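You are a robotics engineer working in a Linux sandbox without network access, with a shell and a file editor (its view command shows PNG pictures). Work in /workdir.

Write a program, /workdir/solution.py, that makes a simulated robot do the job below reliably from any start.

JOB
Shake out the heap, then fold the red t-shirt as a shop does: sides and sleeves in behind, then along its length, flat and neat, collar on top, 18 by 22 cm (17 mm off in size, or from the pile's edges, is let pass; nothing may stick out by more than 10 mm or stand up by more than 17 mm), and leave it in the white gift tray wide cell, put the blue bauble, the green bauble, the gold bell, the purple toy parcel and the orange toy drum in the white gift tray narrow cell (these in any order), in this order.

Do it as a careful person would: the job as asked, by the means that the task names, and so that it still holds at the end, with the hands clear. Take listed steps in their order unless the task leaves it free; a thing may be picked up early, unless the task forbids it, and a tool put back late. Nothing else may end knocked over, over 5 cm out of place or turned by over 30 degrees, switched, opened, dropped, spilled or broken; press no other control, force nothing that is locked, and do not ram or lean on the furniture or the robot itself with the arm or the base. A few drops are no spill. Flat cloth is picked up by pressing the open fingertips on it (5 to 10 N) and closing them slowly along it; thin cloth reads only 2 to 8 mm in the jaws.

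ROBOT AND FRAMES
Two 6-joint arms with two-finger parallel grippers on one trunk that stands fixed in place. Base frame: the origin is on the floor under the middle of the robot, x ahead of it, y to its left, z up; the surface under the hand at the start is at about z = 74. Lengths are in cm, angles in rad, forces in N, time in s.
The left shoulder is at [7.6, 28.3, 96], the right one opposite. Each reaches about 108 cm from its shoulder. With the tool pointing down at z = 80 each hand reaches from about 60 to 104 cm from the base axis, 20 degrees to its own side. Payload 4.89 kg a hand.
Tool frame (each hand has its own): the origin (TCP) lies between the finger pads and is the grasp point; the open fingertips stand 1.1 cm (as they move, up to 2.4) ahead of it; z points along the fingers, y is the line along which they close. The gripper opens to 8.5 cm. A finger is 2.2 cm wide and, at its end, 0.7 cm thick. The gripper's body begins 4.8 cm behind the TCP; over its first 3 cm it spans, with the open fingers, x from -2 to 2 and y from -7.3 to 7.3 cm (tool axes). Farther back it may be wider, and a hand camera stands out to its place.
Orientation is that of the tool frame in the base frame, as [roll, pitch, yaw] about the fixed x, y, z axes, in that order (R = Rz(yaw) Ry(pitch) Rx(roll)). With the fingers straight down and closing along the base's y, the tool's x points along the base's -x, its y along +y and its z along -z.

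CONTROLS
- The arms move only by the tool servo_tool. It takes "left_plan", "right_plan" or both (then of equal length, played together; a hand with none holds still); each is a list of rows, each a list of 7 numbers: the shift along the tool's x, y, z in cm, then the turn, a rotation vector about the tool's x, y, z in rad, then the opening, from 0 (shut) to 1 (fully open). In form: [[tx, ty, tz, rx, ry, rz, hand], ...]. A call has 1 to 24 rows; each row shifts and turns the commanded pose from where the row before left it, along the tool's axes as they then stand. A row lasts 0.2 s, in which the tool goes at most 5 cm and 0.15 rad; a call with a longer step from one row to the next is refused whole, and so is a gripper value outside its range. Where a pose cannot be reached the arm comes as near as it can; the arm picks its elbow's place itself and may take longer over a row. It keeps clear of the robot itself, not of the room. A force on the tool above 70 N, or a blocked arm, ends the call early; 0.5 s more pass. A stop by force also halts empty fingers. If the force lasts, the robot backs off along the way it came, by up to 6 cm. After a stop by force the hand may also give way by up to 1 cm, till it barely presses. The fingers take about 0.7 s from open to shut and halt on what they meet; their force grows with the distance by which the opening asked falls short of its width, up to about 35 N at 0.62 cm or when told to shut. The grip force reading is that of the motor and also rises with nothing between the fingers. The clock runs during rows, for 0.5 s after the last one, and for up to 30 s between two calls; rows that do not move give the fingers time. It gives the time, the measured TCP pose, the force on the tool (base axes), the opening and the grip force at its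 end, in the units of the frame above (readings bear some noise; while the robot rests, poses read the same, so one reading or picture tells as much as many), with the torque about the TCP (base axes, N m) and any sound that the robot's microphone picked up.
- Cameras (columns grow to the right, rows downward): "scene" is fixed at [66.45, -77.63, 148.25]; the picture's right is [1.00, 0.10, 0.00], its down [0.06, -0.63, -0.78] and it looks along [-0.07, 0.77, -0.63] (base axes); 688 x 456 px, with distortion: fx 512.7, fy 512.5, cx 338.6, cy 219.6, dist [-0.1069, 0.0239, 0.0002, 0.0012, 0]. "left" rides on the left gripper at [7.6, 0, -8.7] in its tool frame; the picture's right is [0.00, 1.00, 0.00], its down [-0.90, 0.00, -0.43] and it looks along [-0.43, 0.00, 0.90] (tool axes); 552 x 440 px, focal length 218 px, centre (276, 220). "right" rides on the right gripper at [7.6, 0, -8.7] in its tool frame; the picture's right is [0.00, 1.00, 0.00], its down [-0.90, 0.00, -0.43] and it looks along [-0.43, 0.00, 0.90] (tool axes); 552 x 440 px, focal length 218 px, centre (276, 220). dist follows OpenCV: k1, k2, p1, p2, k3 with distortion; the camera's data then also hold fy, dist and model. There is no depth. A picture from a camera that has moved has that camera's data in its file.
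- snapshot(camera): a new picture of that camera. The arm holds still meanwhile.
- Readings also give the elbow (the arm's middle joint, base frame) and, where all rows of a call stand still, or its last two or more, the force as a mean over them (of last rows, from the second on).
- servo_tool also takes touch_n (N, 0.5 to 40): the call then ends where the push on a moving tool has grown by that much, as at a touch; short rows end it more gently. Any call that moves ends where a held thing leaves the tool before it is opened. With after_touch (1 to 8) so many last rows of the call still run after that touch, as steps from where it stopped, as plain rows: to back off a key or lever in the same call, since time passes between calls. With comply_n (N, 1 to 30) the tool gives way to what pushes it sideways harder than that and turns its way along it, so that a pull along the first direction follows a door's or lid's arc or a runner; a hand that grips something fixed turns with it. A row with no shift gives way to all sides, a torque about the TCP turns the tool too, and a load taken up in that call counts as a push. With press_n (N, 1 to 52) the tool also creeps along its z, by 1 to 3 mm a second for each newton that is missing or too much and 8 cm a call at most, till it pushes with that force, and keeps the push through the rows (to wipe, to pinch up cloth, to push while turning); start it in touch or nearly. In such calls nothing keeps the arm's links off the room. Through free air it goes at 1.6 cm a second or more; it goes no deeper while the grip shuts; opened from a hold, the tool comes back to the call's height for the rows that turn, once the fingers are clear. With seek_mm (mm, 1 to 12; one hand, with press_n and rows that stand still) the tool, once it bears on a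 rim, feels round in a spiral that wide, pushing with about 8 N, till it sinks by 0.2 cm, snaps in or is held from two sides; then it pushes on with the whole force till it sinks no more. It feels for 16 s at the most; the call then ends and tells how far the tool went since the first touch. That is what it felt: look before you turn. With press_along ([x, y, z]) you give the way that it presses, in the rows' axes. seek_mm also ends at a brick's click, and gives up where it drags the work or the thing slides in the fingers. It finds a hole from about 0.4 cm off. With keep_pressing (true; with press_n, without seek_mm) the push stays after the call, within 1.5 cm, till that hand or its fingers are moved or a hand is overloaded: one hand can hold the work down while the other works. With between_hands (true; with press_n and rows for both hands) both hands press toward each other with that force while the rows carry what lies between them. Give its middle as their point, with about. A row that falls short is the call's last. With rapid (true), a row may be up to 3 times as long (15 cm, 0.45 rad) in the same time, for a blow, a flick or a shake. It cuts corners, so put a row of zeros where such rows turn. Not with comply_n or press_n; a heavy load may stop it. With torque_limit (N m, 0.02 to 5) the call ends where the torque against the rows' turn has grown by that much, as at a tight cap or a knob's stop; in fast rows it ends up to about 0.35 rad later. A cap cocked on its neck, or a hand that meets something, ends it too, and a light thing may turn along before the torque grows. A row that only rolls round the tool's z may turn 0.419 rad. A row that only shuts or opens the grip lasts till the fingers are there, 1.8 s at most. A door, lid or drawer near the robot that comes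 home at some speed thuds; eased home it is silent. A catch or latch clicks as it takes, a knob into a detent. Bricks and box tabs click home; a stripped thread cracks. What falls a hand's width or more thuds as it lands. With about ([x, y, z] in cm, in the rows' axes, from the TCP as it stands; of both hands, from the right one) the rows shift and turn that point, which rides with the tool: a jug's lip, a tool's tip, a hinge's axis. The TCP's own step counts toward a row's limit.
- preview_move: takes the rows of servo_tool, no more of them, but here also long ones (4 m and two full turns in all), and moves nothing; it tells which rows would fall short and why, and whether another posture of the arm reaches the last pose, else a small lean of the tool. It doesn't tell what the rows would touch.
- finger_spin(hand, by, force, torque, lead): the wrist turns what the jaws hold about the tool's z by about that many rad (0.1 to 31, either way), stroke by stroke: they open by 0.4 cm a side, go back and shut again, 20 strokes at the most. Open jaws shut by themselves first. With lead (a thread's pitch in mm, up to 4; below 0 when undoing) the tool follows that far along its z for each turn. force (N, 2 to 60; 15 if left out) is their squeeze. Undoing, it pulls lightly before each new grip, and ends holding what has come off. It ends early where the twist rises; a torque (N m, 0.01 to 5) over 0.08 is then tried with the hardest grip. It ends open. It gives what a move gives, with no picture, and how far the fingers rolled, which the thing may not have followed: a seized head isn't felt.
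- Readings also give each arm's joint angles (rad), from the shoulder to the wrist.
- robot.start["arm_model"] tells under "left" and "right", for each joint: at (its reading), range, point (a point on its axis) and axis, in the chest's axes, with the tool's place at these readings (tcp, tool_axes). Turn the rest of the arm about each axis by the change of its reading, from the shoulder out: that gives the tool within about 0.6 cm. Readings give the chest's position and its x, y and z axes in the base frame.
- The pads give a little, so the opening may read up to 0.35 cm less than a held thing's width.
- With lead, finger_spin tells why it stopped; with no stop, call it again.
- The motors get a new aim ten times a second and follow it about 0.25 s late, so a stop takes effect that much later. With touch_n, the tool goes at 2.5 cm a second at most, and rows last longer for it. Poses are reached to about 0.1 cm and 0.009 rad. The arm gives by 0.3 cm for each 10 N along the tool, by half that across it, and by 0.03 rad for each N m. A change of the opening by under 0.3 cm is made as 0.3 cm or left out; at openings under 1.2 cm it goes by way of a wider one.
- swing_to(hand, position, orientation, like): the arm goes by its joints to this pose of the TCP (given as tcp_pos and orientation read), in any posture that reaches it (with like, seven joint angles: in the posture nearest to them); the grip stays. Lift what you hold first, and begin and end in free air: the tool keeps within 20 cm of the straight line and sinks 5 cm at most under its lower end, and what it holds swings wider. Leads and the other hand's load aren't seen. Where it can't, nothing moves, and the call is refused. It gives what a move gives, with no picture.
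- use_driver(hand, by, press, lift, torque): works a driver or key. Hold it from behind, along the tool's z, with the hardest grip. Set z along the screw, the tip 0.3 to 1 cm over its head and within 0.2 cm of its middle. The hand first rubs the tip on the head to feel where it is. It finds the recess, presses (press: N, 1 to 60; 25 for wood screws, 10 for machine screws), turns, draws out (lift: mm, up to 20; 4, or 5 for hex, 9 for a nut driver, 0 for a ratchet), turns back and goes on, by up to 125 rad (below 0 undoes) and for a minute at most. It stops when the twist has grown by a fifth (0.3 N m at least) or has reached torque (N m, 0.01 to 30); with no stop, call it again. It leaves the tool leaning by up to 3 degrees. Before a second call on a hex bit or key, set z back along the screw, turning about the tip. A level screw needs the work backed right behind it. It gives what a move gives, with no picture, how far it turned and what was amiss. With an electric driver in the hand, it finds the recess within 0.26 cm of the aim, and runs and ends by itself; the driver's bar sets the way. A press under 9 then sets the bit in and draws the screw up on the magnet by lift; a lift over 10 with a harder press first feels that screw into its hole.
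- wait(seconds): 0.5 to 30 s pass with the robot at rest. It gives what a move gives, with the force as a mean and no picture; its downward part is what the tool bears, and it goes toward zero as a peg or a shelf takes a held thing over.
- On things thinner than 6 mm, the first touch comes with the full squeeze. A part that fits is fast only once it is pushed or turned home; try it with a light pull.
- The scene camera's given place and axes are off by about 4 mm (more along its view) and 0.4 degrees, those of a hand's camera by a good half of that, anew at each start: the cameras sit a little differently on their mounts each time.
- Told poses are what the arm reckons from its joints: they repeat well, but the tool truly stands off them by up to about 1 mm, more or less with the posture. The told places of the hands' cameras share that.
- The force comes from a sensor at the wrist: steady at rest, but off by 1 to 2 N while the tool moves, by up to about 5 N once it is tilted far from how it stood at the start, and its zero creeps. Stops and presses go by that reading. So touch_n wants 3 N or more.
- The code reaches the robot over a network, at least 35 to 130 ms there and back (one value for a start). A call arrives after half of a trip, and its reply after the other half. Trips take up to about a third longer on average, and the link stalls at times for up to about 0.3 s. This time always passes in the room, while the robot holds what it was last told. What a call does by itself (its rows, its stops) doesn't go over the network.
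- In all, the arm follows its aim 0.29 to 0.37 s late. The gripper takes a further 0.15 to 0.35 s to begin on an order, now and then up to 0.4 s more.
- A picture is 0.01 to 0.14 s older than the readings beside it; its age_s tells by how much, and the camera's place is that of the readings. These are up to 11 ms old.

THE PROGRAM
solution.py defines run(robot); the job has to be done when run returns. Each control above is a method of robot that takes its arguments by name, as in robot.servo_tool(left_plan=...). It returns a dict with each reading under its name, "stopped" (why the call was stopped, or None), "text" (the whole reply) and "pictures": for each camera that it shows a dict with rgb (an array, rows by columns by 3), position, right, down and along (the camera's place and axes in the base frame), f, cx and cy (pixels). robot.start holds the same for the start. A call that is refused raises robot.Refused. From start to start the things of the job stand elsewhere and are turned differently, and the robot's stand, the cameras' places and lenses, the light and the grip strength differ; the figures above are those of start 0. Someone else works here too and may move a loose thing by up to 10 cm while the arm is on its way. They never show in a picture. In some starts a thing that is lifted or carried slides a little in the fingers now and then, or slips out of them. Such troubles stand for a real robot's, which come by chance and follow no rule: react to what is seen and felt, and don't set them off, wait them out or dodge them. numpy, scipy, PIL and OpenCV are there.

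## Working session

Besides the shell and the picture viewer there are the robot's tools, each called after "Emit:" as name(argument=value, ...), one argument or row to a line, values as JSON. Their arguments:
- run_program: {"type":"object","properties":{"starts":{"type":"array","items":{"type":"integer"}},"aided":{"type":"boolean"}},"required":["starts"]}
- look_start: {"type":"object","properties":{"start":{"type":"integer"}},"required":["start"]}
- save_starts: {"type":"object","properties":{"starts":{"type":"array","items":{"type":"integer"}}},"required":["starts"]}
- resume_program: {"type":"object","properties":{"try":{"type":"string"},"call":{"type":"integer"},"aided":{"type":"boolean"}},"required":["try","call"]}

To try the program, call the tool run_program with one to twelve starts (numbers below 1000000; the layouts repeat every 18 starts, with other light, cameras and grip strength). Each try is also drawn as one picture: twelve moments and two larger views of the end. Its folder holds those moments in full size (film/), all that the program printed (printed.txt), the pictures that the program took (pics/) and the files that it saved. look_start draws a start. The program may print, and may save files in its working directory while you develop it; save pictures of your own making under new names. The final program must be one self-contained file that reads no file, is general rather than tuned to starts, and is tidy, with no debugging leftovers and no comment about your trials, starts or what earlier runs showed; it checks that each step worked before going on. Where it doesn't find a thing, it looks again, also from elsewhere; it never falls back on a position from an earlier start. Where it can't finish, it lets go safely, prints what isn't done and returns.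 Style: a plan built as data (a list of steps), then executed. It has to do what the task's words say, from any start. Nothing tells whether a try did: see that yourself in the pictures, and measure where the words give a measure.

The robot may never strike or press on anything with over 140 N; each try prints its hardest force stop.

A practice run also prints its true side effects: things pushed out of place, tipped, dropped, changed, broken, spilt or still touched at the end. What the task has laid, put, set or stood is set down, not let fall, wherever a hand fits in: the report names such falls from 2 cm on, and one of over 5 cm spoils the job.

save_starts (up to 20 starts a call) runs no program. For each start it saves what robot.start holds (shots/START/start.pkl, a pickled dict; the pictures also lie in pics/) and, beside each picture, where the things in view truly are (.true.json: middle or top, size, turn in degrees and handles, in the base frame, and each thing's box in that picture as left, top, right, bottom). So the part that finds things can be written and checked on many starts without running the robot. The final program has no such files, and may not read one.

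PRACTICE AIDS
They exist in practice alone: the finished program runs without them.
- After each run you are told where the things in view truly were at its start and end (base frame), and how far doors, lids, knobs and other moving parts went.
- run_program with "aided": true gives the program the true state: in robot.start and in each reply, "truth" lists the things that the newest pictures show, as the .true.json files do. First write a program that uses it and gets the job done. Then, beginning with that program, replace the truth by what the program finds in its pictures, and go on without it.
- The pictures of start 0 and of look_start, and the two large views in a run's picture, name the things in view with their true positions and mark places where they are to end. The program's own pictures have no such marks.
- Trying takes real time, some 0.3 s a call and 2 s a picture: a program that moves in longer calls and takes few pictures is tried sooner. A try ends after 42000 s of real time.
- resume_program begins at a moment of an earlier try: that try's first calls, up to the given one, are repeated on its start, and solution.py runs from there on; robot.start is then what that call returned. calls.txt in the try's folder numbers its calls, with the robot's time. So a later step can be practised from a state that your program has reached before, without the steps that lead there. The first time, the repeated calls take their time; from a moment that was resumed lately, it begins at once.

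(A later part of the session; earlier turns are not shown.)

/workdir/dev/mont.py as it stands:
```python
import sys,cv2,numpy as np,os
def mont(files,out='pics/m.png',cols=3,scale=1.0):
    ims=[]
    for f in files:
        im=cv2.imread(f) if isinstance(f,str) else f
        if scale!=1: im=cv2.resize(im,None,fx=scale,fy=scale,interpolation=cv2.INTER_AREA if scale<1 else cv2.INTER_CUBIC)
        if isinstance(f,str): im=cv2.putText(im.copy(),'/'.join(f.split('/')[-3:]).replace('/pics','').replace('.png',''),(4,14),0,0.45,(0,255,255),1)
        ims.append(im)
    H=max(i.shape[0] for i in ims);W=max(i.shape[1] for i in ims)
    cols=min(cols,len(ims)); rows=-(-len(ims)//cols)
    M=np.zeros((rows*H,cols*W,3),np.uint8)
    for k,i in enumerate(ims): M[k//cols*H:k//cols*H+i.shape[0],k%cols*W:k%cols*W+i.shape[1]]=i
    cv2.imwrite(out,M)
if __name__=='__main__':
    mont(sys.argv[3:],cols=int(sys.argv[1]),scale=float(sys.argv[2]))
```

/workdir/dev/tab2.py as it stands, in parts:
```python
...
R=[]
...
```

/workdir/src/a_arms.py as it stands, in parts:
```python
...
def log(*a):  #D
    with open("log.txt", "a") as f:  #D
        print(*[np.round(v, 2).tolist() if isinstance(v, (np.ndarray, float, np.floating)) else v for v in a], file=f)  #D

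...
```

```bash
cd /workdir && cat > dev/reg.py <<'E'
import sys; sys.path.insert(0,'/workdir/dev')
from tab2 import *
def reg(name,y,cols):
    A=np.c_[np.ones(len(y)),np.array(list(cols.values())).T]; A[:,1:]-=A[:,1:].mean(0)
    b,*_=np.linalg.lstsq(A,y,rcond=None); s=np.sqrt(((y-A@b)**2).sum()/(len(y)-A.shape[1])); se=s*np.sqrt(np.diag(np.linalg.pinv(A.T@A)))
    print(name.ljust(9),'mean %.2f sd %.2f |'%(b[0],s),' '.join('%s %+.2f(%.2f)%s'%(n,v,e,'*'*int(abs(v)>2*e)) for n,v,e in zip(cols,b[1:],se[1:])))
c=lambda f:np.array([f(r) for r in R],float)
if __name__=='__main__':
    F={k:c(lambda r:r['x'][k]) for k in R[0]['x'] if k!='STRIP_WIDTHS'}
    S=dict(sh=c(lambda r:r['x']['STRIP_WIDTHS'][0]),hem=c(lambda r:r['x']['STRIP_WIDTHS'][1]),drag=F['SECOND_DRAG'],ax=c(lambda r:np.sign(r['ax'])))
    for i in (0,2,4): reg('strip%d'%i,c(lambda r:r['strip'][i]),S)
    reg('n1',c(lambda r:r['n1']),S); reg('n2',c(lambda r:r['n2']),S); reg('striptop',c(lambda r:r['st']),S)
    G=dict(F,s=c(lambda r:r['strip'][:3].mean()),ax=S['ax'])
    reg('flare',c(lambda r:r['width']-r['strip'][:3].mean()),G); reg('usual',c(lambda r:r['usual']-r['strip'][:3].mean()),G); reg('foldend',c(lambda r:r['w'][4]-r['strip'][2]),G)
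    reg('h',c(lambda r:r['true']),G); reg('bulge',c(lambda r:r['b']),G); reg('len',c(lambda r:r['len']),G); reg('jutend',c(lambda r:r['j'][2]),G)
    reg('h',c(lambda r:r['true']),dict(u=c(lambda r:r['usual']),roll=F['ROLL'],st=c(lambda r:r['st']),inset=F['INSET'],step=F['LAND_STEP']))
E
python3 dev/reg.py '042_*'; python3 - <<'E'
import glob,sys,cv2
sys.path.insert(0,'/workdir/dev')
sys.argv=['','042_*']
from tab2 import R
from mont import mont
fs=[f for d in sorted(glob.glob('/workdir/runs/042_*'),key=lambda d:int(d.split('start')[1])) for f in sorted(glob.glob(d+'/pile_*.png'))]
print(len(fs),len(R))
ims=[cv2.putText(cv2.imread(f),'%s h%.1f'%(r['run'][4:],r['true']),(3,16),0,0.6,(0,255,255),2) for f,r in zip(fs,R) if r['x']['ROLL']>0]
mont(ims,out='/workdir/pics/m.png',cols=8,scale=0.8)
E
```

```text
strip0    mean 16.71 sd 0.65 | sh +1.10(0.39)* hem +0.07(0.29) drag -0.01(0.16) ax -0.03(0.13)
strip2    mean 16.47 sd 0.49 | sh +0.76(0.29)* hem +0.39(0.22) drag +0.11(0.12) ax +0.08(0.10)
strip4    mean 16.97 sd 0.48 | sh +0.11(0.28) hem +1.21(0.21)* drag +0.32(0.12)* ax -0.09(0.09)
n1        mean 8.40 sd 0.34 | sh +0.38(0.20) hem -0.01(0.15) drag +0.11(0.08) ax +0.11(0.07)
n2        mean 8.32 sd 0.51 | sh +0.29(0.30) hem +0.17(0.22) drag -0.31(0.13)* ax -0.23(0.10)*
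striptop  mean 2.98 sd 0.40 | sh +0.46(0.24) hem -0.35(0.18) drag +0.23(0.10)* ax +0.08(0.08)
flare     mean 1.74 sd 0.91 | LAND_STEP +0.12(0.13) FOLD_GAIN +1.07(0.42)* SECOND_DRAG -0.05(0.24) ROLL -6.40(1.00)* INSET -0.13(0.20) s -0.36(0.29) ax +0.05(0.19)
usual     mean 0.67 sd 0.68 | LAND_STEP +0.05(0.10) FOLD_GAIN +0.75(0.31)* SECOND_DRAG +0.06(0.18) ROLL -4.12(0.75)* INSET -0.13(0.15) s -0.20(0.21) ax +0.06(0.15)
foldend   mean -0.50 sd 0.45 | LAND_STEP -0.02(0.06) FOLD_GAIN +0.47(0.21)* SECOND_DRAG +0.02(0.12) ROLL +0.33(0.50) INSET -0.01(0.10) s +0.12(0.14) ax -0.06(0.10)
h         mean 4.20 sd 0.53 | LAND_STEP -0.09(0.08) FOLD_GAIN -0.27(0.24) SECOND_DRAG +0.00(0.14) ROLL +1.06(0.58) INSET -0.02(0.11) s -0.17(0.17) ax -0.11(0.11)
bulge     mean 1.27 sd 0.46 | LAND_STEP +0.01(0.07) FOLD_GAIN -0.18(0.21) SECOND_DRAG +0.00(0.12) ROLL +0.12(0.51) INSET -0.02(0.10) s +0.01(0.15) ax -0.09(0.10)
len       mean 21.74 sd 0.48 | LAND_STEP +0.04(0.07) FOLD_GAIN -0.11(0.22) SECOND_DRAG +0.11(0.12) ROLL -0.86(0.53) INSET +0.03(0.10) s +0.06(0.15) ax +0.13(0.10)
jutend    mean 0.82 sd 0.34 | LAND_STEP -0.02(0.05) FOLD_GAIN -0.02(0.15) SECOND_DRAG +0.14(0.09) ROLL +0.19(0.37) INSET +0.03(0.07) s -0.04(0.11) ax -0.03(0.07)
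h         mean 4.20 sd 0.34 | u -0.26(0.08)* roll +0.61(0.54) st +0.61(0.15)* inset -0.05(0.07) step -0.09(0.05)
32 32
```

View /workdir/pics/m.png

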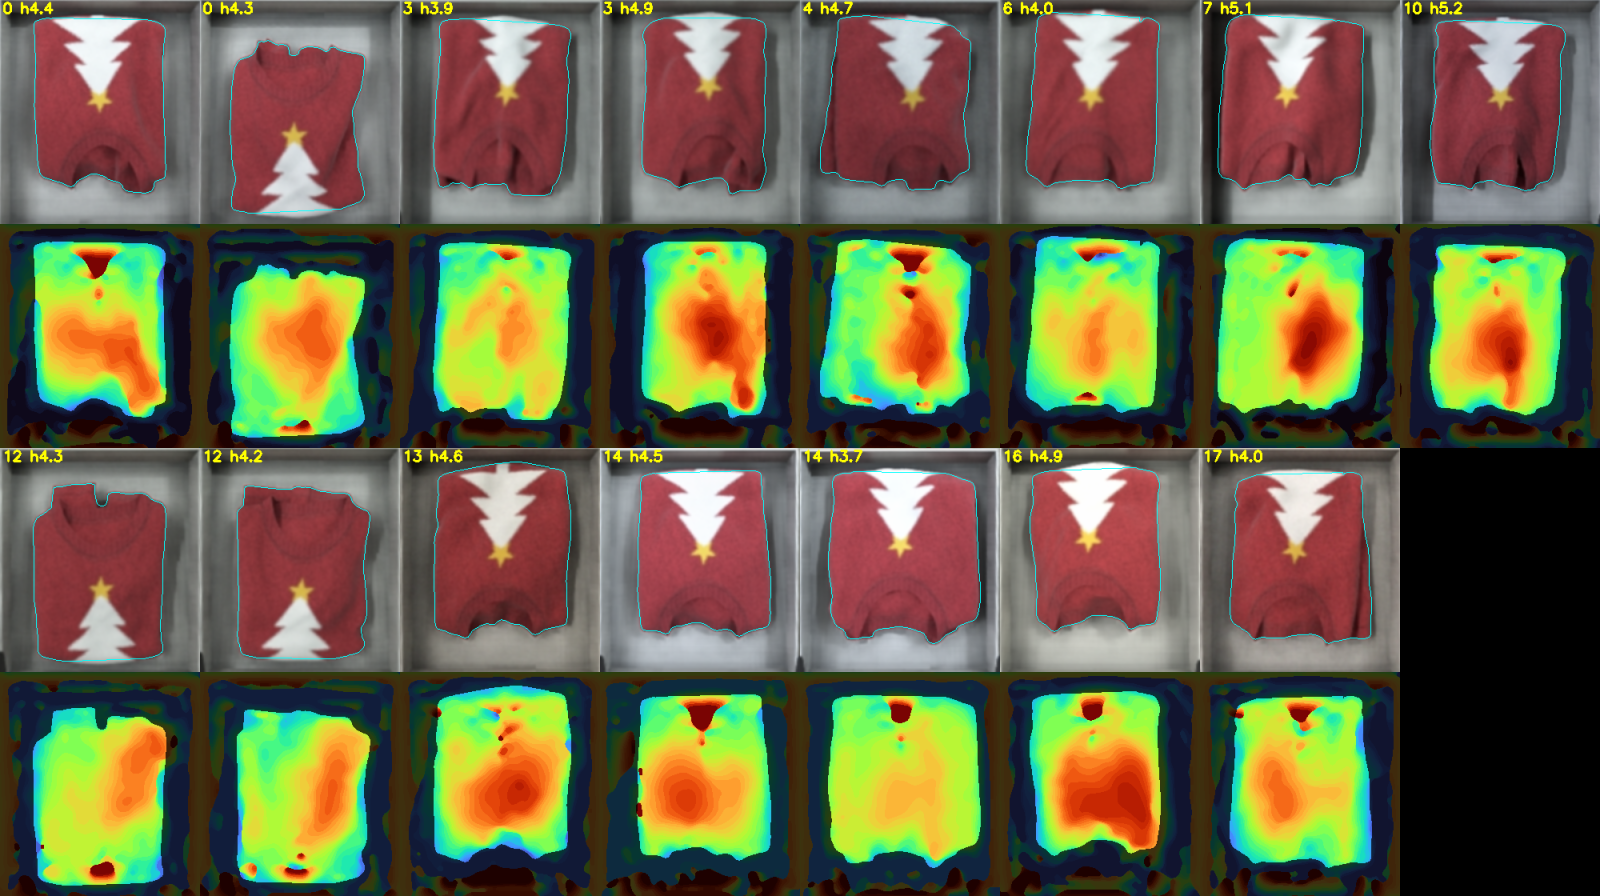

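```bash
cd /workdir && cat > dev/seq.py <<'E'
import sys,glob,re
for d in sorted(sum([glob.glob('/workdir/runs/'+g) for g in sys.argv[1:]],[]),key=lambda d:(d.split('/')[-1][:3],int(d.split('start')[1]))):
    out=[d.split('/')[-1].replace('start','')+':']; n=0
    for l in open(d+'/log.txt'):
        if l.startswith('end '): out.append('\n     S')
        if l.startswith('round'): out.append(l.split()[1][0]+'T'*('turn' in l))
        if l.startswith('drape'):
            n+=1; k=eval(l[l.rindex('['):])
            out.append('#%d(%.0f m%s%s p%.0f %s)'%(n,float(l.split('apart')[1].split()[0]),l.split('match')[1].split()[0][1:],'F'*('flat True' in l),float(l.split('print')[1].split()[0]),''.join(x[0] for x in k)))
        if l.startswith('lay len'): w=l.split(); out.append('[L%.1f c%.2f w%.0f,%.0f]'%(float(w[2]),float(w[5]),float(w[7]),float(w[8])))
        if l.startswith('fold'): n+=1
        if l.startswith('pile'): n+=1; out.append('PILE '+l.split()[1])
        if l.startswith('TROUBLE') and ' fold' not in l: out.append('!'+' '.join(l.split()[-3:]))
    print(' '.join(out))
E
python3 dev/seq.py '042_*'
```

```text
042_0: 
     S #1(49 m.96 p0 hs) h #2(30 m.96F p67 hs) [L42.5 c0.12 w32,32] PILE t=192 !shirt in view 
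     S #6(49 m.72 p0 h) !corners lies free 
     S #7(46 m.63 p0 ) !corners lies free 
     S #8(45 m.83 p0 ) !corners lies free 
     S #9(48 m.96 p62 s) s #10(45 m.95 p65 hs) h #11(30 m.94F p68 hs) [L42.7 c0.12 w31,32] PILE t=632 
     S #15(45 m.67 p5 ) !corners lies free 
     S #16(49 m.91 p0 ) !corners lies free 
     S #17(49 m.96 p8 s) s #18(45 m.97 p69 hs) h #19(30 m.94F p69 hs) [L42.7 c0.12 w32,32] PILE t=976
042_3: 
     S #1(49 m.95 p0 hs) h #2(30 m.95F p66 hs) [L41.9 c0.17 w32,32] PILE t=198 
     S #6(47 m.93 p49 h) h #7(30 m.87F p59 hs) h #8(30 m.86 p54 hs) h #9(29 m.89 p58 hs) h #10(30 m.89 p61 s) s #11(39 m.9 p57 hs) h #12(30 m.92F p63 hs) [L42.2 c0.22 w31,31] PILE t=573 
     S #16(47 m.89 p0 hs) s #17(45 m.95 p3 hs) h #18(30 m.93F p0 hs) sT #19(38 m.91 p36 hs) h #20(30 m.93F p65 hs) [L42.0 c0.08 w31,31] PILE t=886
042_4: 
     S #1(42 m.79 p5 hs) !corners lies free 
     S #2(49 m.95 p9 s) s #3(45 m.97 p68 hs) h !what it held 
     S #4(44 m.91 p60 ) !corners lies free 
     S #5(49 m.94 p0 s) s #6(45 m.96 p0 hs) sT #7(45 m.95 p7 hs) h #8(30 m.93F p67 hs) [L42.2 c0.20 w32,32] PILE t=462 
     S !what it held 
     S #12(49 m.9 p0 hs) sT !what it held 
     S #13(44 m.87 p9 s) s #14(45 m.94 p59 hs) h #15(30 m.92F p67 hs) [L41.6 c0.22 w32,31] h #16(30 m.94F p67 hs) [L40.6 c0.13 w32,32] h #17(30 m.93 p66 hs) h #18(30 m.94 p66 hs) h #19(30 m.94 p68 s) s #20(41 m.94 p62 hs) !not lie flat
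042_6: 
     S #1(49 m.95 p0 s) s #2(45 m.97 p0 hs) sT #3(45 m.95 p2 hs) h #4(30 m.95F p68 hs) [L42.8 c0.16 w32,32] PILE t=268 
     S #8(47 m.92 p49 ) !corners lies free 
     S #9(49 m.7 p9 hs) !corners lies free 
     S #10(38 m.88 p0 hs) sT !out of reach 
     S #11(46 m.95 p5 hs) h #12(30 m.94F p69 hs) [L43.2 c0.14 w32,32] PILE t=658 
     S #16(44 m.89 p47 s) s #17(41 m.85 p14 s) s #18(41 m.89 p0 ) !corners lies free 
     S #19(49 m.96 p6 s) s #20(45 m.94 p58 hs) h #21(30 m.94F p68 hs) [L42.8 c0.10 w32,32] PILE t=1032
042_7: 
     S #1(47 m.94 p0 s) s #2(45 m.95 p0 hs) sT #3(45 m.95 p5 hs) h #4(30 m.94F p71 hs) [L42.9 c0.10 w32,32] PILE t=252 
     S #8(29 m.67 p75 ) !corners lies free 
     S #9(33 m.78 p32 h) !corners lies free 
     S #10(46 m.95 p67 s) s #11(39 m.95 p66 hs) h #12(30 m.93F p69 hs) [L43.2 c0.15 w32,32] PILE t=610 
     S #16(40 m.92 p0 ) !corners lies free 
     S #17(49 m.94 p7 s) s #18(45 m.92 p59 hs) h #19(30 m.94F p72 hs) [L42.0 c0.09 w32,32] PILE t=914
042_10: 
     S #1(49 m.95 p0 s) s #2(45 m.96 p0 hs) sT #3(44 m.92 p3 hs) h #4(30 m.94F p66 hs) [L42.9 c0.14 w32,32] PILE t=261 
     S #8(25 m.6 p44 ) !corners lies free 
     S #9(32 m.66 p44 s) !corners lies free 
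     S #10(49 m.94 p0 s) s #11(45 m.97 p0 hs) sT #12(45 m.94 p4 hs) h #13(30 m.95F p67 hs) [L42.2 c0.19 w32,32] PILE t=626 
     S #17(47 m.95 p63 s) s #18(34 m.91 p54 hs) h #19(30 m.93F p64 hs) [L42.5 c0.28 w32,32] PILE t=867
042_12: 
     S #1(47 m.94 p0 s) s #2(45 m.97 p0 hs) sT #3(45 m.95 p25 hs) h #4(30 m.93F p67 hs) [L43.0 c0.17 w32,31] PILE t=260 
     S #8(48 m.9 p34 h) h #9(28 m.86F p61 hs) h #10(30 m.9F p60 hs) [L42.2 c0.53 w31,30] h #11(30 m.85F p41 hs) h #12(30 m.92F p63 hs) [L41.4 c0.56 w32,25] h #13(30 m.89 p66 s) !corners lies free 
     S #14(43 m.94 p0 hs) sT #15(45 m.94 p19 hs) h #16(30 m.94F p67 hs) [L41.8 c0.21 w32,32] PILE t=715 !shirt in view 
     S #20(49 m.95 p66 s) s #21(45 m.97 p66 hs) h #22(30 m.92F p67 hs) [L42.5 c0.15 w32,32] PILE t=986
042_13: 
     S #1(44 m.93 p0 s) s #2(45 m.97 p0 hs) sT #3(45 m.96 p29 hs) h #4(30 m.92F p69 hs) [L43.0 c0.21 w32,32] PILE t=266 
     S #8(49 m.89 p3 ) !corners lies free 
     S #9(49 m.96 p0 s) s #10(45 m.97 p0 hs) sT #11(45 m.96 p29 hs) h #12(30 m.96F p69 hs) [L42.8 c0.17 w32,32] PILE t=598 
     S #16(42 m.86 p53 hs) h #17(30 m.81 p43 hs) !corners lies free 
     S #18(42 m.87 p0 s) s #19(42 m.79 p0 ) !corners lies free 
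     S #20(47 m.92 p1 s) s #21(43 m.87 p55 hs) h #22(29 m.93F p68 hs) [L41.1 c0.16 w32,32] PILE t=1036
042_14: 
     S #1(49 m.95 p2 hs) h #2(30 m.95F p67 hs) [L42.8 c0.12 w32,32] PILE t=193 
     S #6(48 m.89 p20 ) !corners lies free 
     S #7(49 m.96 p0 s) s #8(45 m.97 p0 hs) sT #9(45 m.93 p8 hs) h #10(30 m.94F p67 hs) [L42.5 c0.09 w32,32] PILE t=534 
     S #14(46 m.92 p42 h) h #15(28 m.91F p61 hs) [L42.7 c0.31 w31,31] h #16(30 m.92F p64 hs) [L41.8 c0.29 w31,32] PILE t=779
042_15: 
     S #1(44 m.81 p0 s) !corners lies free 
     S #2(49 m.96 p8 s) s #3(45 m.96 p67 hs) h #4(30 m.94F p67 hs) [L40.8 c0.13 w32,31] PILE t=294 
     S #8(49 m.94 p6 s) s #9(45 m.95 p67 hs) h #10(30 m.91F p65 hs) [L41.1 c0.32 w31,30] h #11(30 m.94 p65 hs) h !closed without cloth 
     S #12(45 m.89 p20 h) h #13(27 m.83F p56 hs) !corners lies free 
     S #14(41 m.84 p30 ) !corners lies free 
     S #15(49 m.95 p6 s) s #16(44 m.94 p66 hs) h #17(28 m.89 p63 s) !corners lies free 
     S #18(44 m.93 p19 h) h #19(28 m.9F p0 hs) h #20(29 m.91F p0 hs) sT #21(37 m.95 p30 hs) h #22(30 m.92F p62 hs) [L41.0 c0.35 w31,30] h #23(30 m.91F p64 hs) [L40.9 c0.09 w31,31] h #24(30 m.91 p62 hs) h #25(30 m.9 p61 s) !not lie flat
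042_16: 
     S #1(46 m.92 p0 s) s #2(45 m.96 p0 hs) sT #3(45 m.94 p3 hs) h #4(30 m.94F p67 hs) [L43.0 c0.13 w33,32] PILE t=251 
     S #8(48 m.89 p11 ) !corners lies free 
     S #9(49 m.94 p0 s) s #10(45 m.97 p0 hs) sT #11(44 m.93 p8 hs) h #12(30 m.93F p66 hs) [L42.1 c0.47 w31,31] h #13(30 m.94F p66 hs) [L41.5 c0.25 w32,32] PILE t=613 
     S #17(42 m.94 p48 hs) h !closed without cloth 
     S #18(49 m.94 p3 s) s #19(45 m.92 p62 hs) h #20(30 m.93F p65 hs) [L42.3 c0.13 w32,31] PILE t=925
042_17: 
     S #1(49 m.94 p0 s) s #2(45 m.97 p0 hs) sT #3(45 m.94 p0 hs) h #4(30 m.95F p66 hs) [L42.0 c0.20 w32,32] PILE t=270 
     S #8(43 m.93 p54 h) h !(out of reach) !shirt in view 
     S #9(49 m.94 p0 s) s #10(45 m.89 p0 hs) sT #11(45 m.95 p0 hs) h #12(30 m.93F p66 hs) [L42.0 c0.20 w32,31] PILE t=626 
     S #16(24 m.66 p0 hs) !corners lies free 
     S #17(42 m.84 p8 ) !corners lies free 
     S #18(44 m.85 p0 s) s !what it held 
     S #19(41 m.93 p0 hs) h #20(30 m.95F p0 hs) sT #21(43 m.96 p0 hs) h #22(30 m.93F p67 hs) [L42.3 c0.06 w32,32] PILE t=1118
```

```bash
cd /workdir && python3 dev/mont.py 8 0.7 runs/042_start4/dbg_{01,03,04,15,16,17,18,19}.png runs/042_start15/dbg_{10,11,12,13,22,23,24,25}.png runs/042_start3/dbg_{06,07,08,09,10,11}.png runs/042_start12/dbg_{08,09,10,11,12,13}.png runs/042_start0/dbg_{06,07,08,16}.png
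```

```text
(no output)
```

View /workdir/pics/m.png

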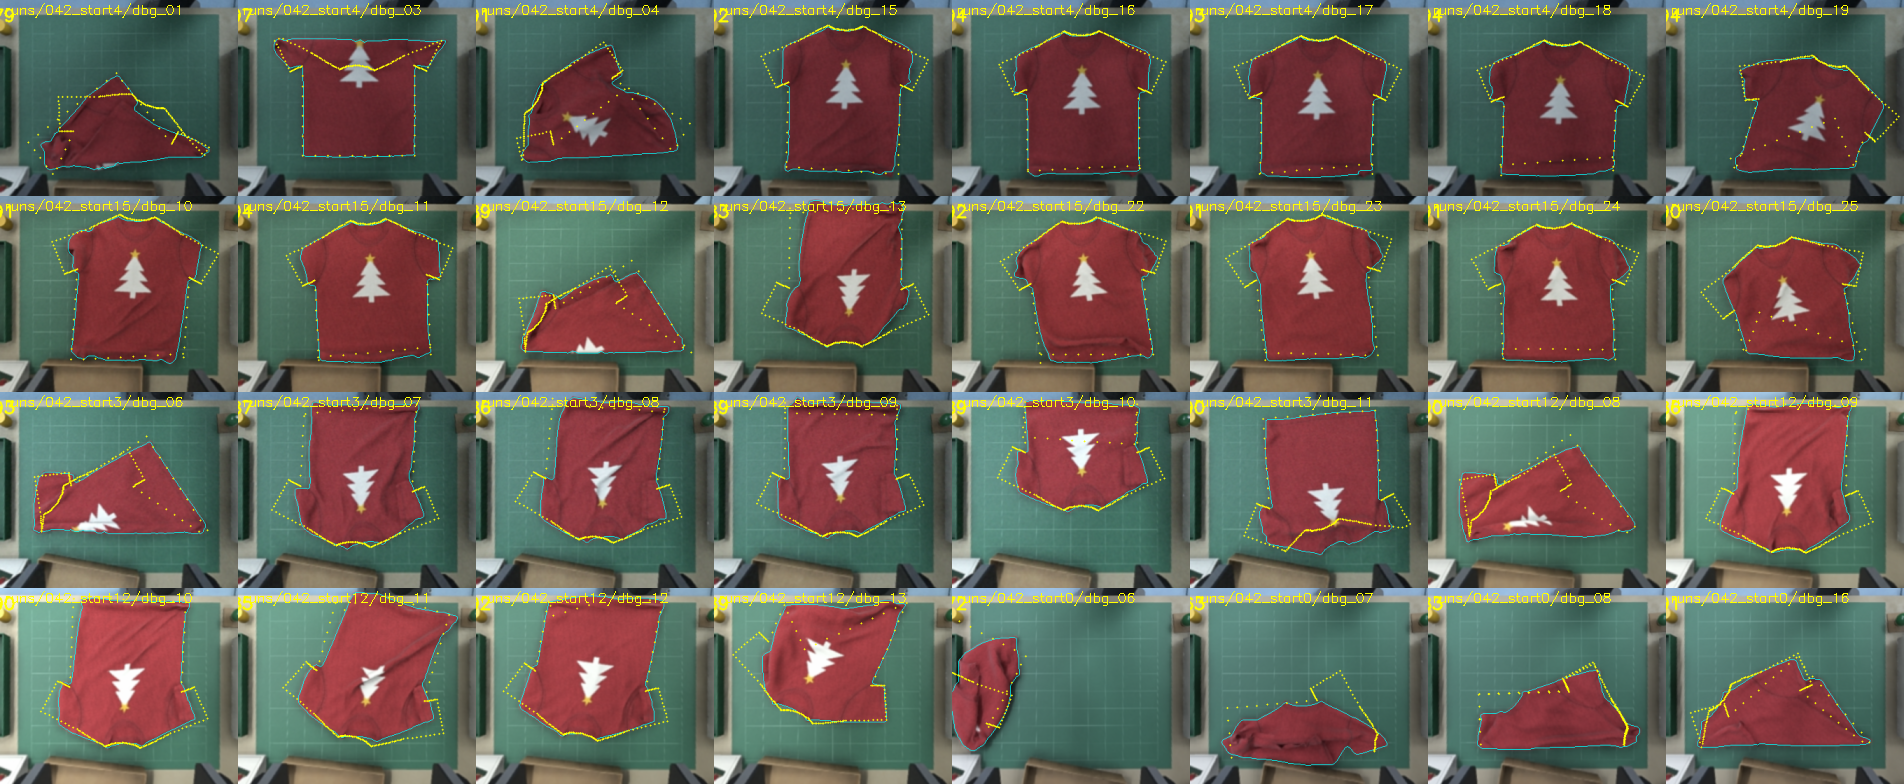

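```bash
cd /workdir && for s in 4 15 16 17 6; do echo "== $s"; grep -B4 -E "TROUBLE.*(lost|without cloth|out of reach|no red)" runs/042_start$s/log.txt | grep -v "^--" | cut -c1-175 | grep -vE "pulls|taut"; done; grep -B3 "no red" runs/042_start{0,12}/log.txt | cut -c1-200
```

```text
== 4
drape t=145 apart 45.37 trail 1.0 match 0.97 [0.02, 8.83, 0.74, -0.02, -0.24] flat False print 68.04 ['hem', 'sleeves']
round hem 
   pinch t=155/2523 l[69.6, -17.4, 76.7] F[1, -1, 5] o=0.09 g=19 r[69.9, -46.4, 76.6] F[1, 0, 7] o=0.25 g=21
   lost t=158/2563 l[43.8, -18.6, 120.1] F[1, 0, -1] o=0.03 g=19 r[43.9, -45.8, 120.4] F[0, -1, 0] o=0.19 g=21
TROUBLE t=158 spread the shirt0 the left hand lost what it held
end [42.2, -24.0] [-0.47, 0.88]
   pinch t=520/7375 l[43.0, -25.7, 77.1] F[0, 0, 6] o=0.53 g=4 r[49.4, -57.6, 85.4] F[0, 0, 0] o=0.37 g=5
   STOP stopped in row 1 (left hand): the held thing left the tool; the commanded pose is now the measured one
   lost t=530/7546 l[43.6, -12.6, 120.1] F[0, 0, 0] o=0.00 g=17 r[43.6, -51.9, 120.4] F[0, -1, 0] o=0.37 g=5
TROUBLE t=530 shake out the heap1 the left hand lost what it held
round sleeves turn
   pinch t=612/8688 l[68.5, -10.4, 76.8] F[1, -1, 6] o=0.59 g=3 r[47.3, -38.8, 76.7] F[1, 0, 6] o=0.19 g=6
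   STOP stopped in row 1 (right hand): the held thing left the tool; the commanded pose is now the measured one
   lost t=622/8787 l[43.9, -12.9, 120.2] F[0, 0, 0] o=0.25 g=20 r[43.8, -51.8, 120.2] F[1, 0, 0] o=0.00 g=17
TROUBLE t=622 spread the shirt1 the right hand lost what it held
== 15
round hem 
   pinch t=486/6335 l[65.3, -22.4, 77.0] F[-1, 2, 6] o=0.00 g=20 r[67.2, -51.3, 76.9] F[1, 0, 4] o=0.33 g=25
   pinch t=493/6505 l[65.0, -23.1, 77.0] F[2, 0, 7] o=0.00 g=20 r[67.2, -51.3, 77.0] F[1, 0, 1] o=0.33 g=25
   pinch t=500/6655 l[64.5, -23.8, 76.8] F[0, 0, 2] o=0.00 g=20 r[67.2, -51.3, 77.0] F[0, 0, 1] o=0.33 g=25
TROUBLE t=500 spread the shirt1 the fingers closed without cloth
== 16
round hem 
   pinch t=693/8750 l[63.2, -12.8, 80.1] F[-1, 0, 0] o=0.00 g=30 r[54.9, -21.2, 81.0] F[1, 0, 0] o=0.00 g=26
   pinch t=697/8757 l[63.7, -13.4, 79.4] F[-1, 0, 0] o=0.00 g=30 r[55.6, -21.8, 79.8] F[0, 0, 0] o=0.00 g=30
   pinch t=703/8766 l[64.2, -14.2, 79.3] F[0, -1, 0] o=0.00 g=30 r[56.2, -22.3, 79.7] F[1, 0, 1] o=0.00 g=29
TROUBLE t=703 spread the shirt2 the fingers closed without cloth
== 17
   pinch t=354/4281 l[69.2, -13.7, 78.5] F[0, 0, 0] o=0.00 g=14 r[63.6, -21.7, 79.4] F[0, 0, 0] o=0.00 g=16
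   pinch t=359/4286 l[69.8, -14.1, 80.0] F[0, 0, 0] o=0.00 g=16 r[64.3, -22.3, 80.3] F[0, 0, 0] o=0.00 g=16
   SHORT t=361/4287 l[70.2, -14.6, 84.5] F[13, 22, -5] o=2.49 g=0 r[64.9, -22.6, 84.6] F[-14, -22, 4] o=2.49 g=0
     want [69.64, -15.58, 81.6] [65.14, -22.11, 81.6] ['left hand out of reach, approached as far as the arm can: row 3 (row 3: the arm would meet the other arm; short by 0.3 
TROUBLE t=361 spread the shirt1 the left hand stopped 3 cm short (out of reach)
   SHORT t=367/4291 l[70.5, 8.2, 105.2] F[0, 1, -2] o=8.52 g=0 r[74.5, -34.7, 117.2] F[0, 0, 0] o=8.52 g=0
     want [71.6, 9.9, 104.0] [73.1, -37.1, 117.0] []
tray [66.3, 10.45, 0.0] 0.7699999809265137 0.8799999952316284
     TRUE [[62.3, -19.6, 74.3], [67.0, -11.6, 74.2], [51.0, -40.0, 74.3], [62.3, -52.3, 74.1]] neck [71.4, -55.4, 74.8] top 76.3 open 0.54 corners [[61.7, -52.6, 74.4], [77.6,
TROUBLE t=369 shake out the heap1 no red shirt in view
   STOP stopped in row 12 (left hand): the held thing left the tool; the commanded pose is now the measured one
   lost t=848/10472 l[68.1, -13.6, 98.1] F[0, 0, 0] o=0.00 g=16 r[68.2, -59.0, 98.1] F[0, 0, 0] o=0.27 g=20
TROUBLE t=848 spread the shirt2 the left hand lost what it held
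== 6
     TRUE [[67.8, -46.7, 74.2], [60.1, -50.9, 75.4], [52.5, -18.8, 74.6], [48.7, -25.0, 74.4]] neck [69.3, -11.4, 74.2] top 77.5 open 0.48 corners [[59.9, -51.1, 74.3], [75.0,
drape t=456 apart 38.14 trail -1 match 0.88 [1.7, -3.46, 19.21, 0.13, -1.91] flat False print 0.0 ['hem', 'sleeves']
round sleeves turn
   PREVIEW left hand would fall short: row 2 (row 2: the arm would meet the other arm; short by 7.8 cm and 0.07 rad; another posture of the arm reaches the last pose) | right 
TROUBLE t=456 spread the shirt1 the cloth is out of reach
runs/042_start0/log.txt-     TRUE [[65.5, 27.7, 75.3], [60.3, 23.6, 74.7], [56.2, 25.7, 76.6], [53.5, 17.6, 76.7]] neck [63.5, 24.7, 75.4] top 78.8 open 0.24 corners [[44.2, 15.3, 75.7], [63.5, 16.0, 
runs/042_start0/log.txt-   pinch t=214/3021 l[58.1, 62.3, 112.0] F[0, -1, -1] o=8.51 g=0 r[64.0, 29.8, 77.3] F[-1, 0, 6] o=0.40 g=35
runs/042_start0/log.txt-     TRUE [[50.7, -7.6, 131.6], [54.1, -4.2, 109.3], [46.2, -8.9, 125.9], [49.4, -12.6, 119.1]] neck [51.1, -8.3, 130.3] top 133.3 open 0.11 corners [[49.9, -14.8, 119.2], [54.
runs/042_start0/log.txt:TROUBLE t=234 shake out the heap1 no red shirt in view
--
runs/042_start12/log.txt-     TRUE [[55.5, 23.1, 75.9], [56.8, 24.5, 75.7], [67.8, 15.8, 74.8], [66.3, 29.0, 76.6]] neck [59.0, 23.6, 77.2] top 78.7 open 0.24 corners [[55.7, 17.6, 75.2], [77.0, 16.0,
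runs/042_start12/log.txt-   pinch t=735/9289 l[57.9, 62.6, 111.9] F[1, 1, 0] o=8.47 g=0 r[58.3, 29.9, 77.0] F[-1, -1, 6] o=0.43 g=29
runs/042_start12/log.txt-     TRUE [[53.3, -7.4, 106.7], [56.7, -9.6, 129.8], [56.0, -6.8, 115.6], [63.4, -7.5, 124.4]] neck [59.1, -8.7, 128.2] top 132.9 open 0.11 corners [[64.3, -13.1, 112.2], [71.
runs/042_start12/log.txt:TROUBLE t=753 shake out the heap2 no red shirt in view
```

```bash
cd /workdir && wc -l src/*.py && cat src/a_arms.py
```

```text
  217 src/a_arms.py
  431 src/b_see.py
  422 src/c_cloth.py
  203 src/d_trinkets.py
   19 src/dbg.py
    3 src/p_full.py
   21 src/p_trink.py
   29 src/x_batch.py
   21 src/x_cycles.py
   44 src/x_hang.py
  122 src/x_last.py
   28 src/x_prev.py
   87 src/x_side.py
   53 src/z_main.py
 1700 total
"""Spread and fold the red t-shirt, lay it in the gift tray's wide cell, and fill the narrow cell.

Lengths are in cm, angles in rad, forces in N; places are in the base frame.
"""
from collections import Counter, namedtuple
from contextlib import suppress
from itertools import combinations

import cv2
import numpy as np
from scipy import ndimage, optimize
from scipy.spatial.transform import Rotation
import time  #D
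T0 = time.time()  #D
def log(*a):  #D
    with open("log.txt", "a") as f:  #D
        print(*[np.round(v, 2).tolist() if isinstance(v, (np.ndarray, float, np.floating)) else v for v in a], file=f)  #D

HANDS = ("left", "right")
TABLE = 74.0
JAW = 8.5                   # widest opening
FINGERTIP = 2.4             # how far the shut fingertips stand ahead of the TCP
EMPTY = 0.08                # shut jaws that read less than this hold nothing
ARM_BASE = {"left": np.array([6.0, 42.0, 96.0]), "right": np.array([6.0, -42.0, 96.0])}
ARM_SPAN = 80.0             # usable length of upper arm plus forearm
AHEAD, LEFT = np.array([1.0, 0.0]), np.array([0.0, 1.0])


class Trouble(Exception):
    """A step did not work; the message says what was seen or felt."""


class Untidy(Trouble):
    """A step was carried out, but its result is not as neat as it should be."""


# ------------------------------------------------------------------ geometry

def unit(v):
    return np.asarray(v, float) / max(np.linalg.norm(v), 1e-9)


def normal(v):
    return np.array([-v[1], v[0]])


def heading(angle):
    return np.array([np.cos(angle), np.sin(angle)])


def bearing(v):
    return float(np.arctan2(v[1], v[0]))


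def turn(vector):
    return Rotation.from_rotvec(vector).as_matrix()


def fingers_down(yaw=0.0, pitch=0.0):
    """Tool orientation. At yaw 0 the jaws close along y and the camera is on the robot's side;
    a positive pitch swings the fingertips away from the camera."""
    return turn([0, 0, yaw]) @ np.diag([-1.0, 1.0, -1.0]) @ turn([0, -pitch, 0])


def fingertip(axes):
    """From the TCP to the lowest edge of the fingertips."""
    return FINGERTIP * axes[..., 2] - 1.1 * np.clip(axes[..., 2, :1] / 0.3, -1, 1) * axes[..., 0]


def tcp_over(spot, height, axes):
    """The TCP that brings the fingertips `height` above `spot` on the table."""
    return np.array([spot[0], spot[1], TABLE + height]) - fingertip(axes)


def strain(hand, spot, height, choices):
    """For each orientation: by how much it would overstretch the arm, cramp it, or dip the hand's body."""
    fingers = choices[..., 2]
    wrist = tcp_over(spot, height, choices) - 24.2 * fingers
    distance = {h: np.linalg.norm((wrist - ARM_BASE[h])[:, :2], axis=1) for h in HANDS}
    wrist = wrist - ARM_BASE[hand]
    offset = np.sign(ARM_BASE[hand][1]) * np.arcsin(np.minimum(1, 13.4 / distance[hand]))
    plane = np.arctan2(wrist[:, 1], wrist[:, 0]) + offset
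    out = np.stack([np.cos(plane), np.sin(plane), 0 * plane], 1)
    back = np.cross(fingers, np.cross((0, 0, 1), out))
    joint = wrist - 10.0 * back / np.maximum(np.linalg.norm(back, axis=1, keepdims=True), 1e-6)
    faults = [np.hypot((joint * out).sum(1), joint[:, 2]) - ARM_SPAN,
              30 * (np.arccos(-fingers[:, 2].clip(-1, 1)) - min(1.3, 0.62 + 0.07 * height)),
              *((32 if h == hand else 38) - distance[h] for h in HANDS)]
    return np.maximum(faults, 0).sum(0)


LEANS = np.mgrid[-43:44, -43:44].reshape(2, -1).T * 0.03
LEAN_TURNS = turn(LEANS @ np.array([[0, -1, 0], [1, 0, 0]]))


def within_reach(hand, spot, height, axes, hinge=(0, 0)):
    """The pose over `spot`, leaning no more than the arm needs (about `hinge` if that will do)."""
    choices = LEAN_TURNS @ axes
    best = choices[np.argmin(strain(hand, spot, height, choices) + (LEANS ** 2).sum(1) + 2 * (LEANS @ hinge) ** 2)]
    return tcp_over(spot, height, best), best


def square_on(hand, spot, yaw, pitch):
    """The yaw and pitch nearest to these with which the arm can set both fingertips down on `spot`."""
    changes = np.mgrid[-10:11, -16:17].reshape(2, -1).T * 0.05
    choices = np.array([fingers_down(*angles) for angles in changes + (yaw, pitch)])
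    return changes[np.argmin(strain(hand, spot, 3.0, choices) + changes ** 2 @ (2, 1))] + (yaw, pitch)


# ------------------------------------------------------------------ the arms

class Arms:
    """Moves the hands along waypoints (tcp, axes, opening); what is left out or None stays as it is."""

    def __init__(self, robot):
        self.robot = robot
        self.reading = robot.start
        self.asked = {h: min(JAW, self.opening(h)) for h in HANDS}
        self.holding = set()

    def tcp(self, hand):
        return np.array(self.reading[hand + "_tcp_pos"], float)

    def axes(self, hand):
        return Rotation.from_euler("xyz", self.reading[hand + "_orientation"]).as_matrix()

    def spot(self, hand):
        return (self.tcp(hand) + fingertip(self.axes(hand)))[:2]

    def height(self, hand):
        return (self.tcp(hand) + fingertip(self.axes(hand)))[2] - TABLE

    def opening(self, hand):
        return self.reading[hand + "_opening"]

    def picture(self, camera):
        return self.robot.snapshot(camera=camera)["pictures"][camera]

    def say(self, tag):  #D
        r = self.reading  #D
        log("  ", tag, "t=%.0f/%.0f" % (r["clock"], time.time() - T0), *["%s%s F%s o=%.2f g=%.0f" % (h[0], np.round(r[h + "_tcp_pos"], 1).tolist(), np.round(r[h + "_contact_force"]).astype(int).tolist(), r[h + "_opening"], r[h + "_grip_force"]) for h in HANDS])  #D
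    def truth(self, name="red t-shirt"):  #D
        for t in self.robot.snapshot(camera="scene").get("truth", []) or []:  #D
            if t["name"] == name:  #D
                log("     TRUE", t["own_corners"], "neck", t["neck"], "top", t["top_z"], "open", t["lies_open"], "corners", t["corners"], "c", t["centre"])  #D

    @staticmethod
    def plans(rows):
        return {h + "_plan": [[*map(float, row[:6]), float(np.clip(row[6] / JAW, 0, 1))] for row in rows[h]]
                for h in rows}

    def send(self, rows, **options):
        """One call of the servo; raises Trouble when something held is lost."""
        try:
            self.reading = self.robot.servo_tool(**self.plans(rows), **options)
        except self.robot.Refused as refusal:
            raise Trouble(f"a move was refused: {refusal}") from None
        self.asked.update({h: rows[h][-1][6] for h in rows})
        if self.reading["stopped"] and "as much as was asked" not in self.reading["stopped"]: log("   STOP", self.reading["stopped"][:120])  #D
        lost = [h for h in self.holding if self.opening(h) < EMPTY]
        self.holding -= set(lost)
        if lost:
            self.say("lost")  #D
            raise Trouble(f"the {lost[0]} hand lost what it held")

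    def track(self, ways, step, swing):
        """Cuts the hands' waypoints into equally many poses, each one row from the one before."""
        poses = {h: [(self.tcp(h), self.axes(h), self.asked[h])] for h in ways}
        for goals in zip(*ways.values()):
            legs = {}
            for h, goal in zip(ways, goals):
                here = poses[h][-1]
                there = [old if new is None else new for old, new in zip(here, (*goal, None, None))]
                legs[h] = (here, np.asarray(there[0], float) - here[0],
                           Rotation.from_matrix(here[1].T @ there[1]).as_rotvec(), there[2] - here[2])
            count = max(max(np.linalg.norm(shift) / step, np.linalg.norm(twist) / swing, 1)
                        for _, shift, twist, _ in legs.values())
            for share in np.linspace(0, 1, int(np.ceil(count)) + 1)[1:]:
                for h, (here, shift, twist, widen) in legs.items():
                    poses[h].append((here[0] + shift * share, here[1] @ turn(twist * share), here[2] + widen * share))
        return poses

    @staticmethod
    def rows(poses):
        return [[*(a[1].T @ (b[0] - a[0])), *Rotation.from_matrix(a[1].T @ b[1]).as_rotvec(), b[2]]
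                for a, b in zip(poses, poses[1:])]

    def reaches(self, ways):
        """Whether the arms can follow these waypoints; nothing moves."""
        rows = {h: self.rows(poses) for h, poses in self.track(ways, np.inf, np.inf).items()}
        try:
            answer = self.robot.preview_move(**self.plans(rows))["text"]
        except self.robot.Refused:
            log("   PREVIEW refused")  #D
            return False
        if "fall short" in answer: log("   PREVIEW", answer[:260].replace("\n", " | "))  #D
        return "fall short" not in answer

    def move(self, ways, step=4.6, swing=0.135, **options):
        """Runs the waypoints of one or both hands together. With touch_n it tells whether it touched."""
        poses = self.track(ways, step, swing)
        last = len(next(iter(poses.values()))) - 1
        for first in range(0, last, 24):
            end = min(first + 24, last)
            self.send({h: self.rows(poses[h][first:end + 1]) for h in poses}, **options)
            if "touch_n" in options and self.reading["stopped"]:
                return True
            for h in poses:
                miss = np.linalg.norm(self.tcp(h) - poses[h][end][0])
                if miss > 1.5:
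                    self.say("SHORT"); log("     want", *[poses[k][end][0] for k in poses], [l[:200] for l in self.reading["text"].split("\n") if "reach" in l or "block" in l])  #D
                    raise Trouble(f"the {h} hand stopped {miss:.0f} cm short ({self.reading['stopped'] or 'out of reach'})")
        return False

    def set_jaws(self, openings, **options):
        self.holding -= {h for h, width in openings.items() if width > self.opening(h)}
        self.send({h: [[0] * 6 + [width]] for h, width in openings.items()}, **options)
```

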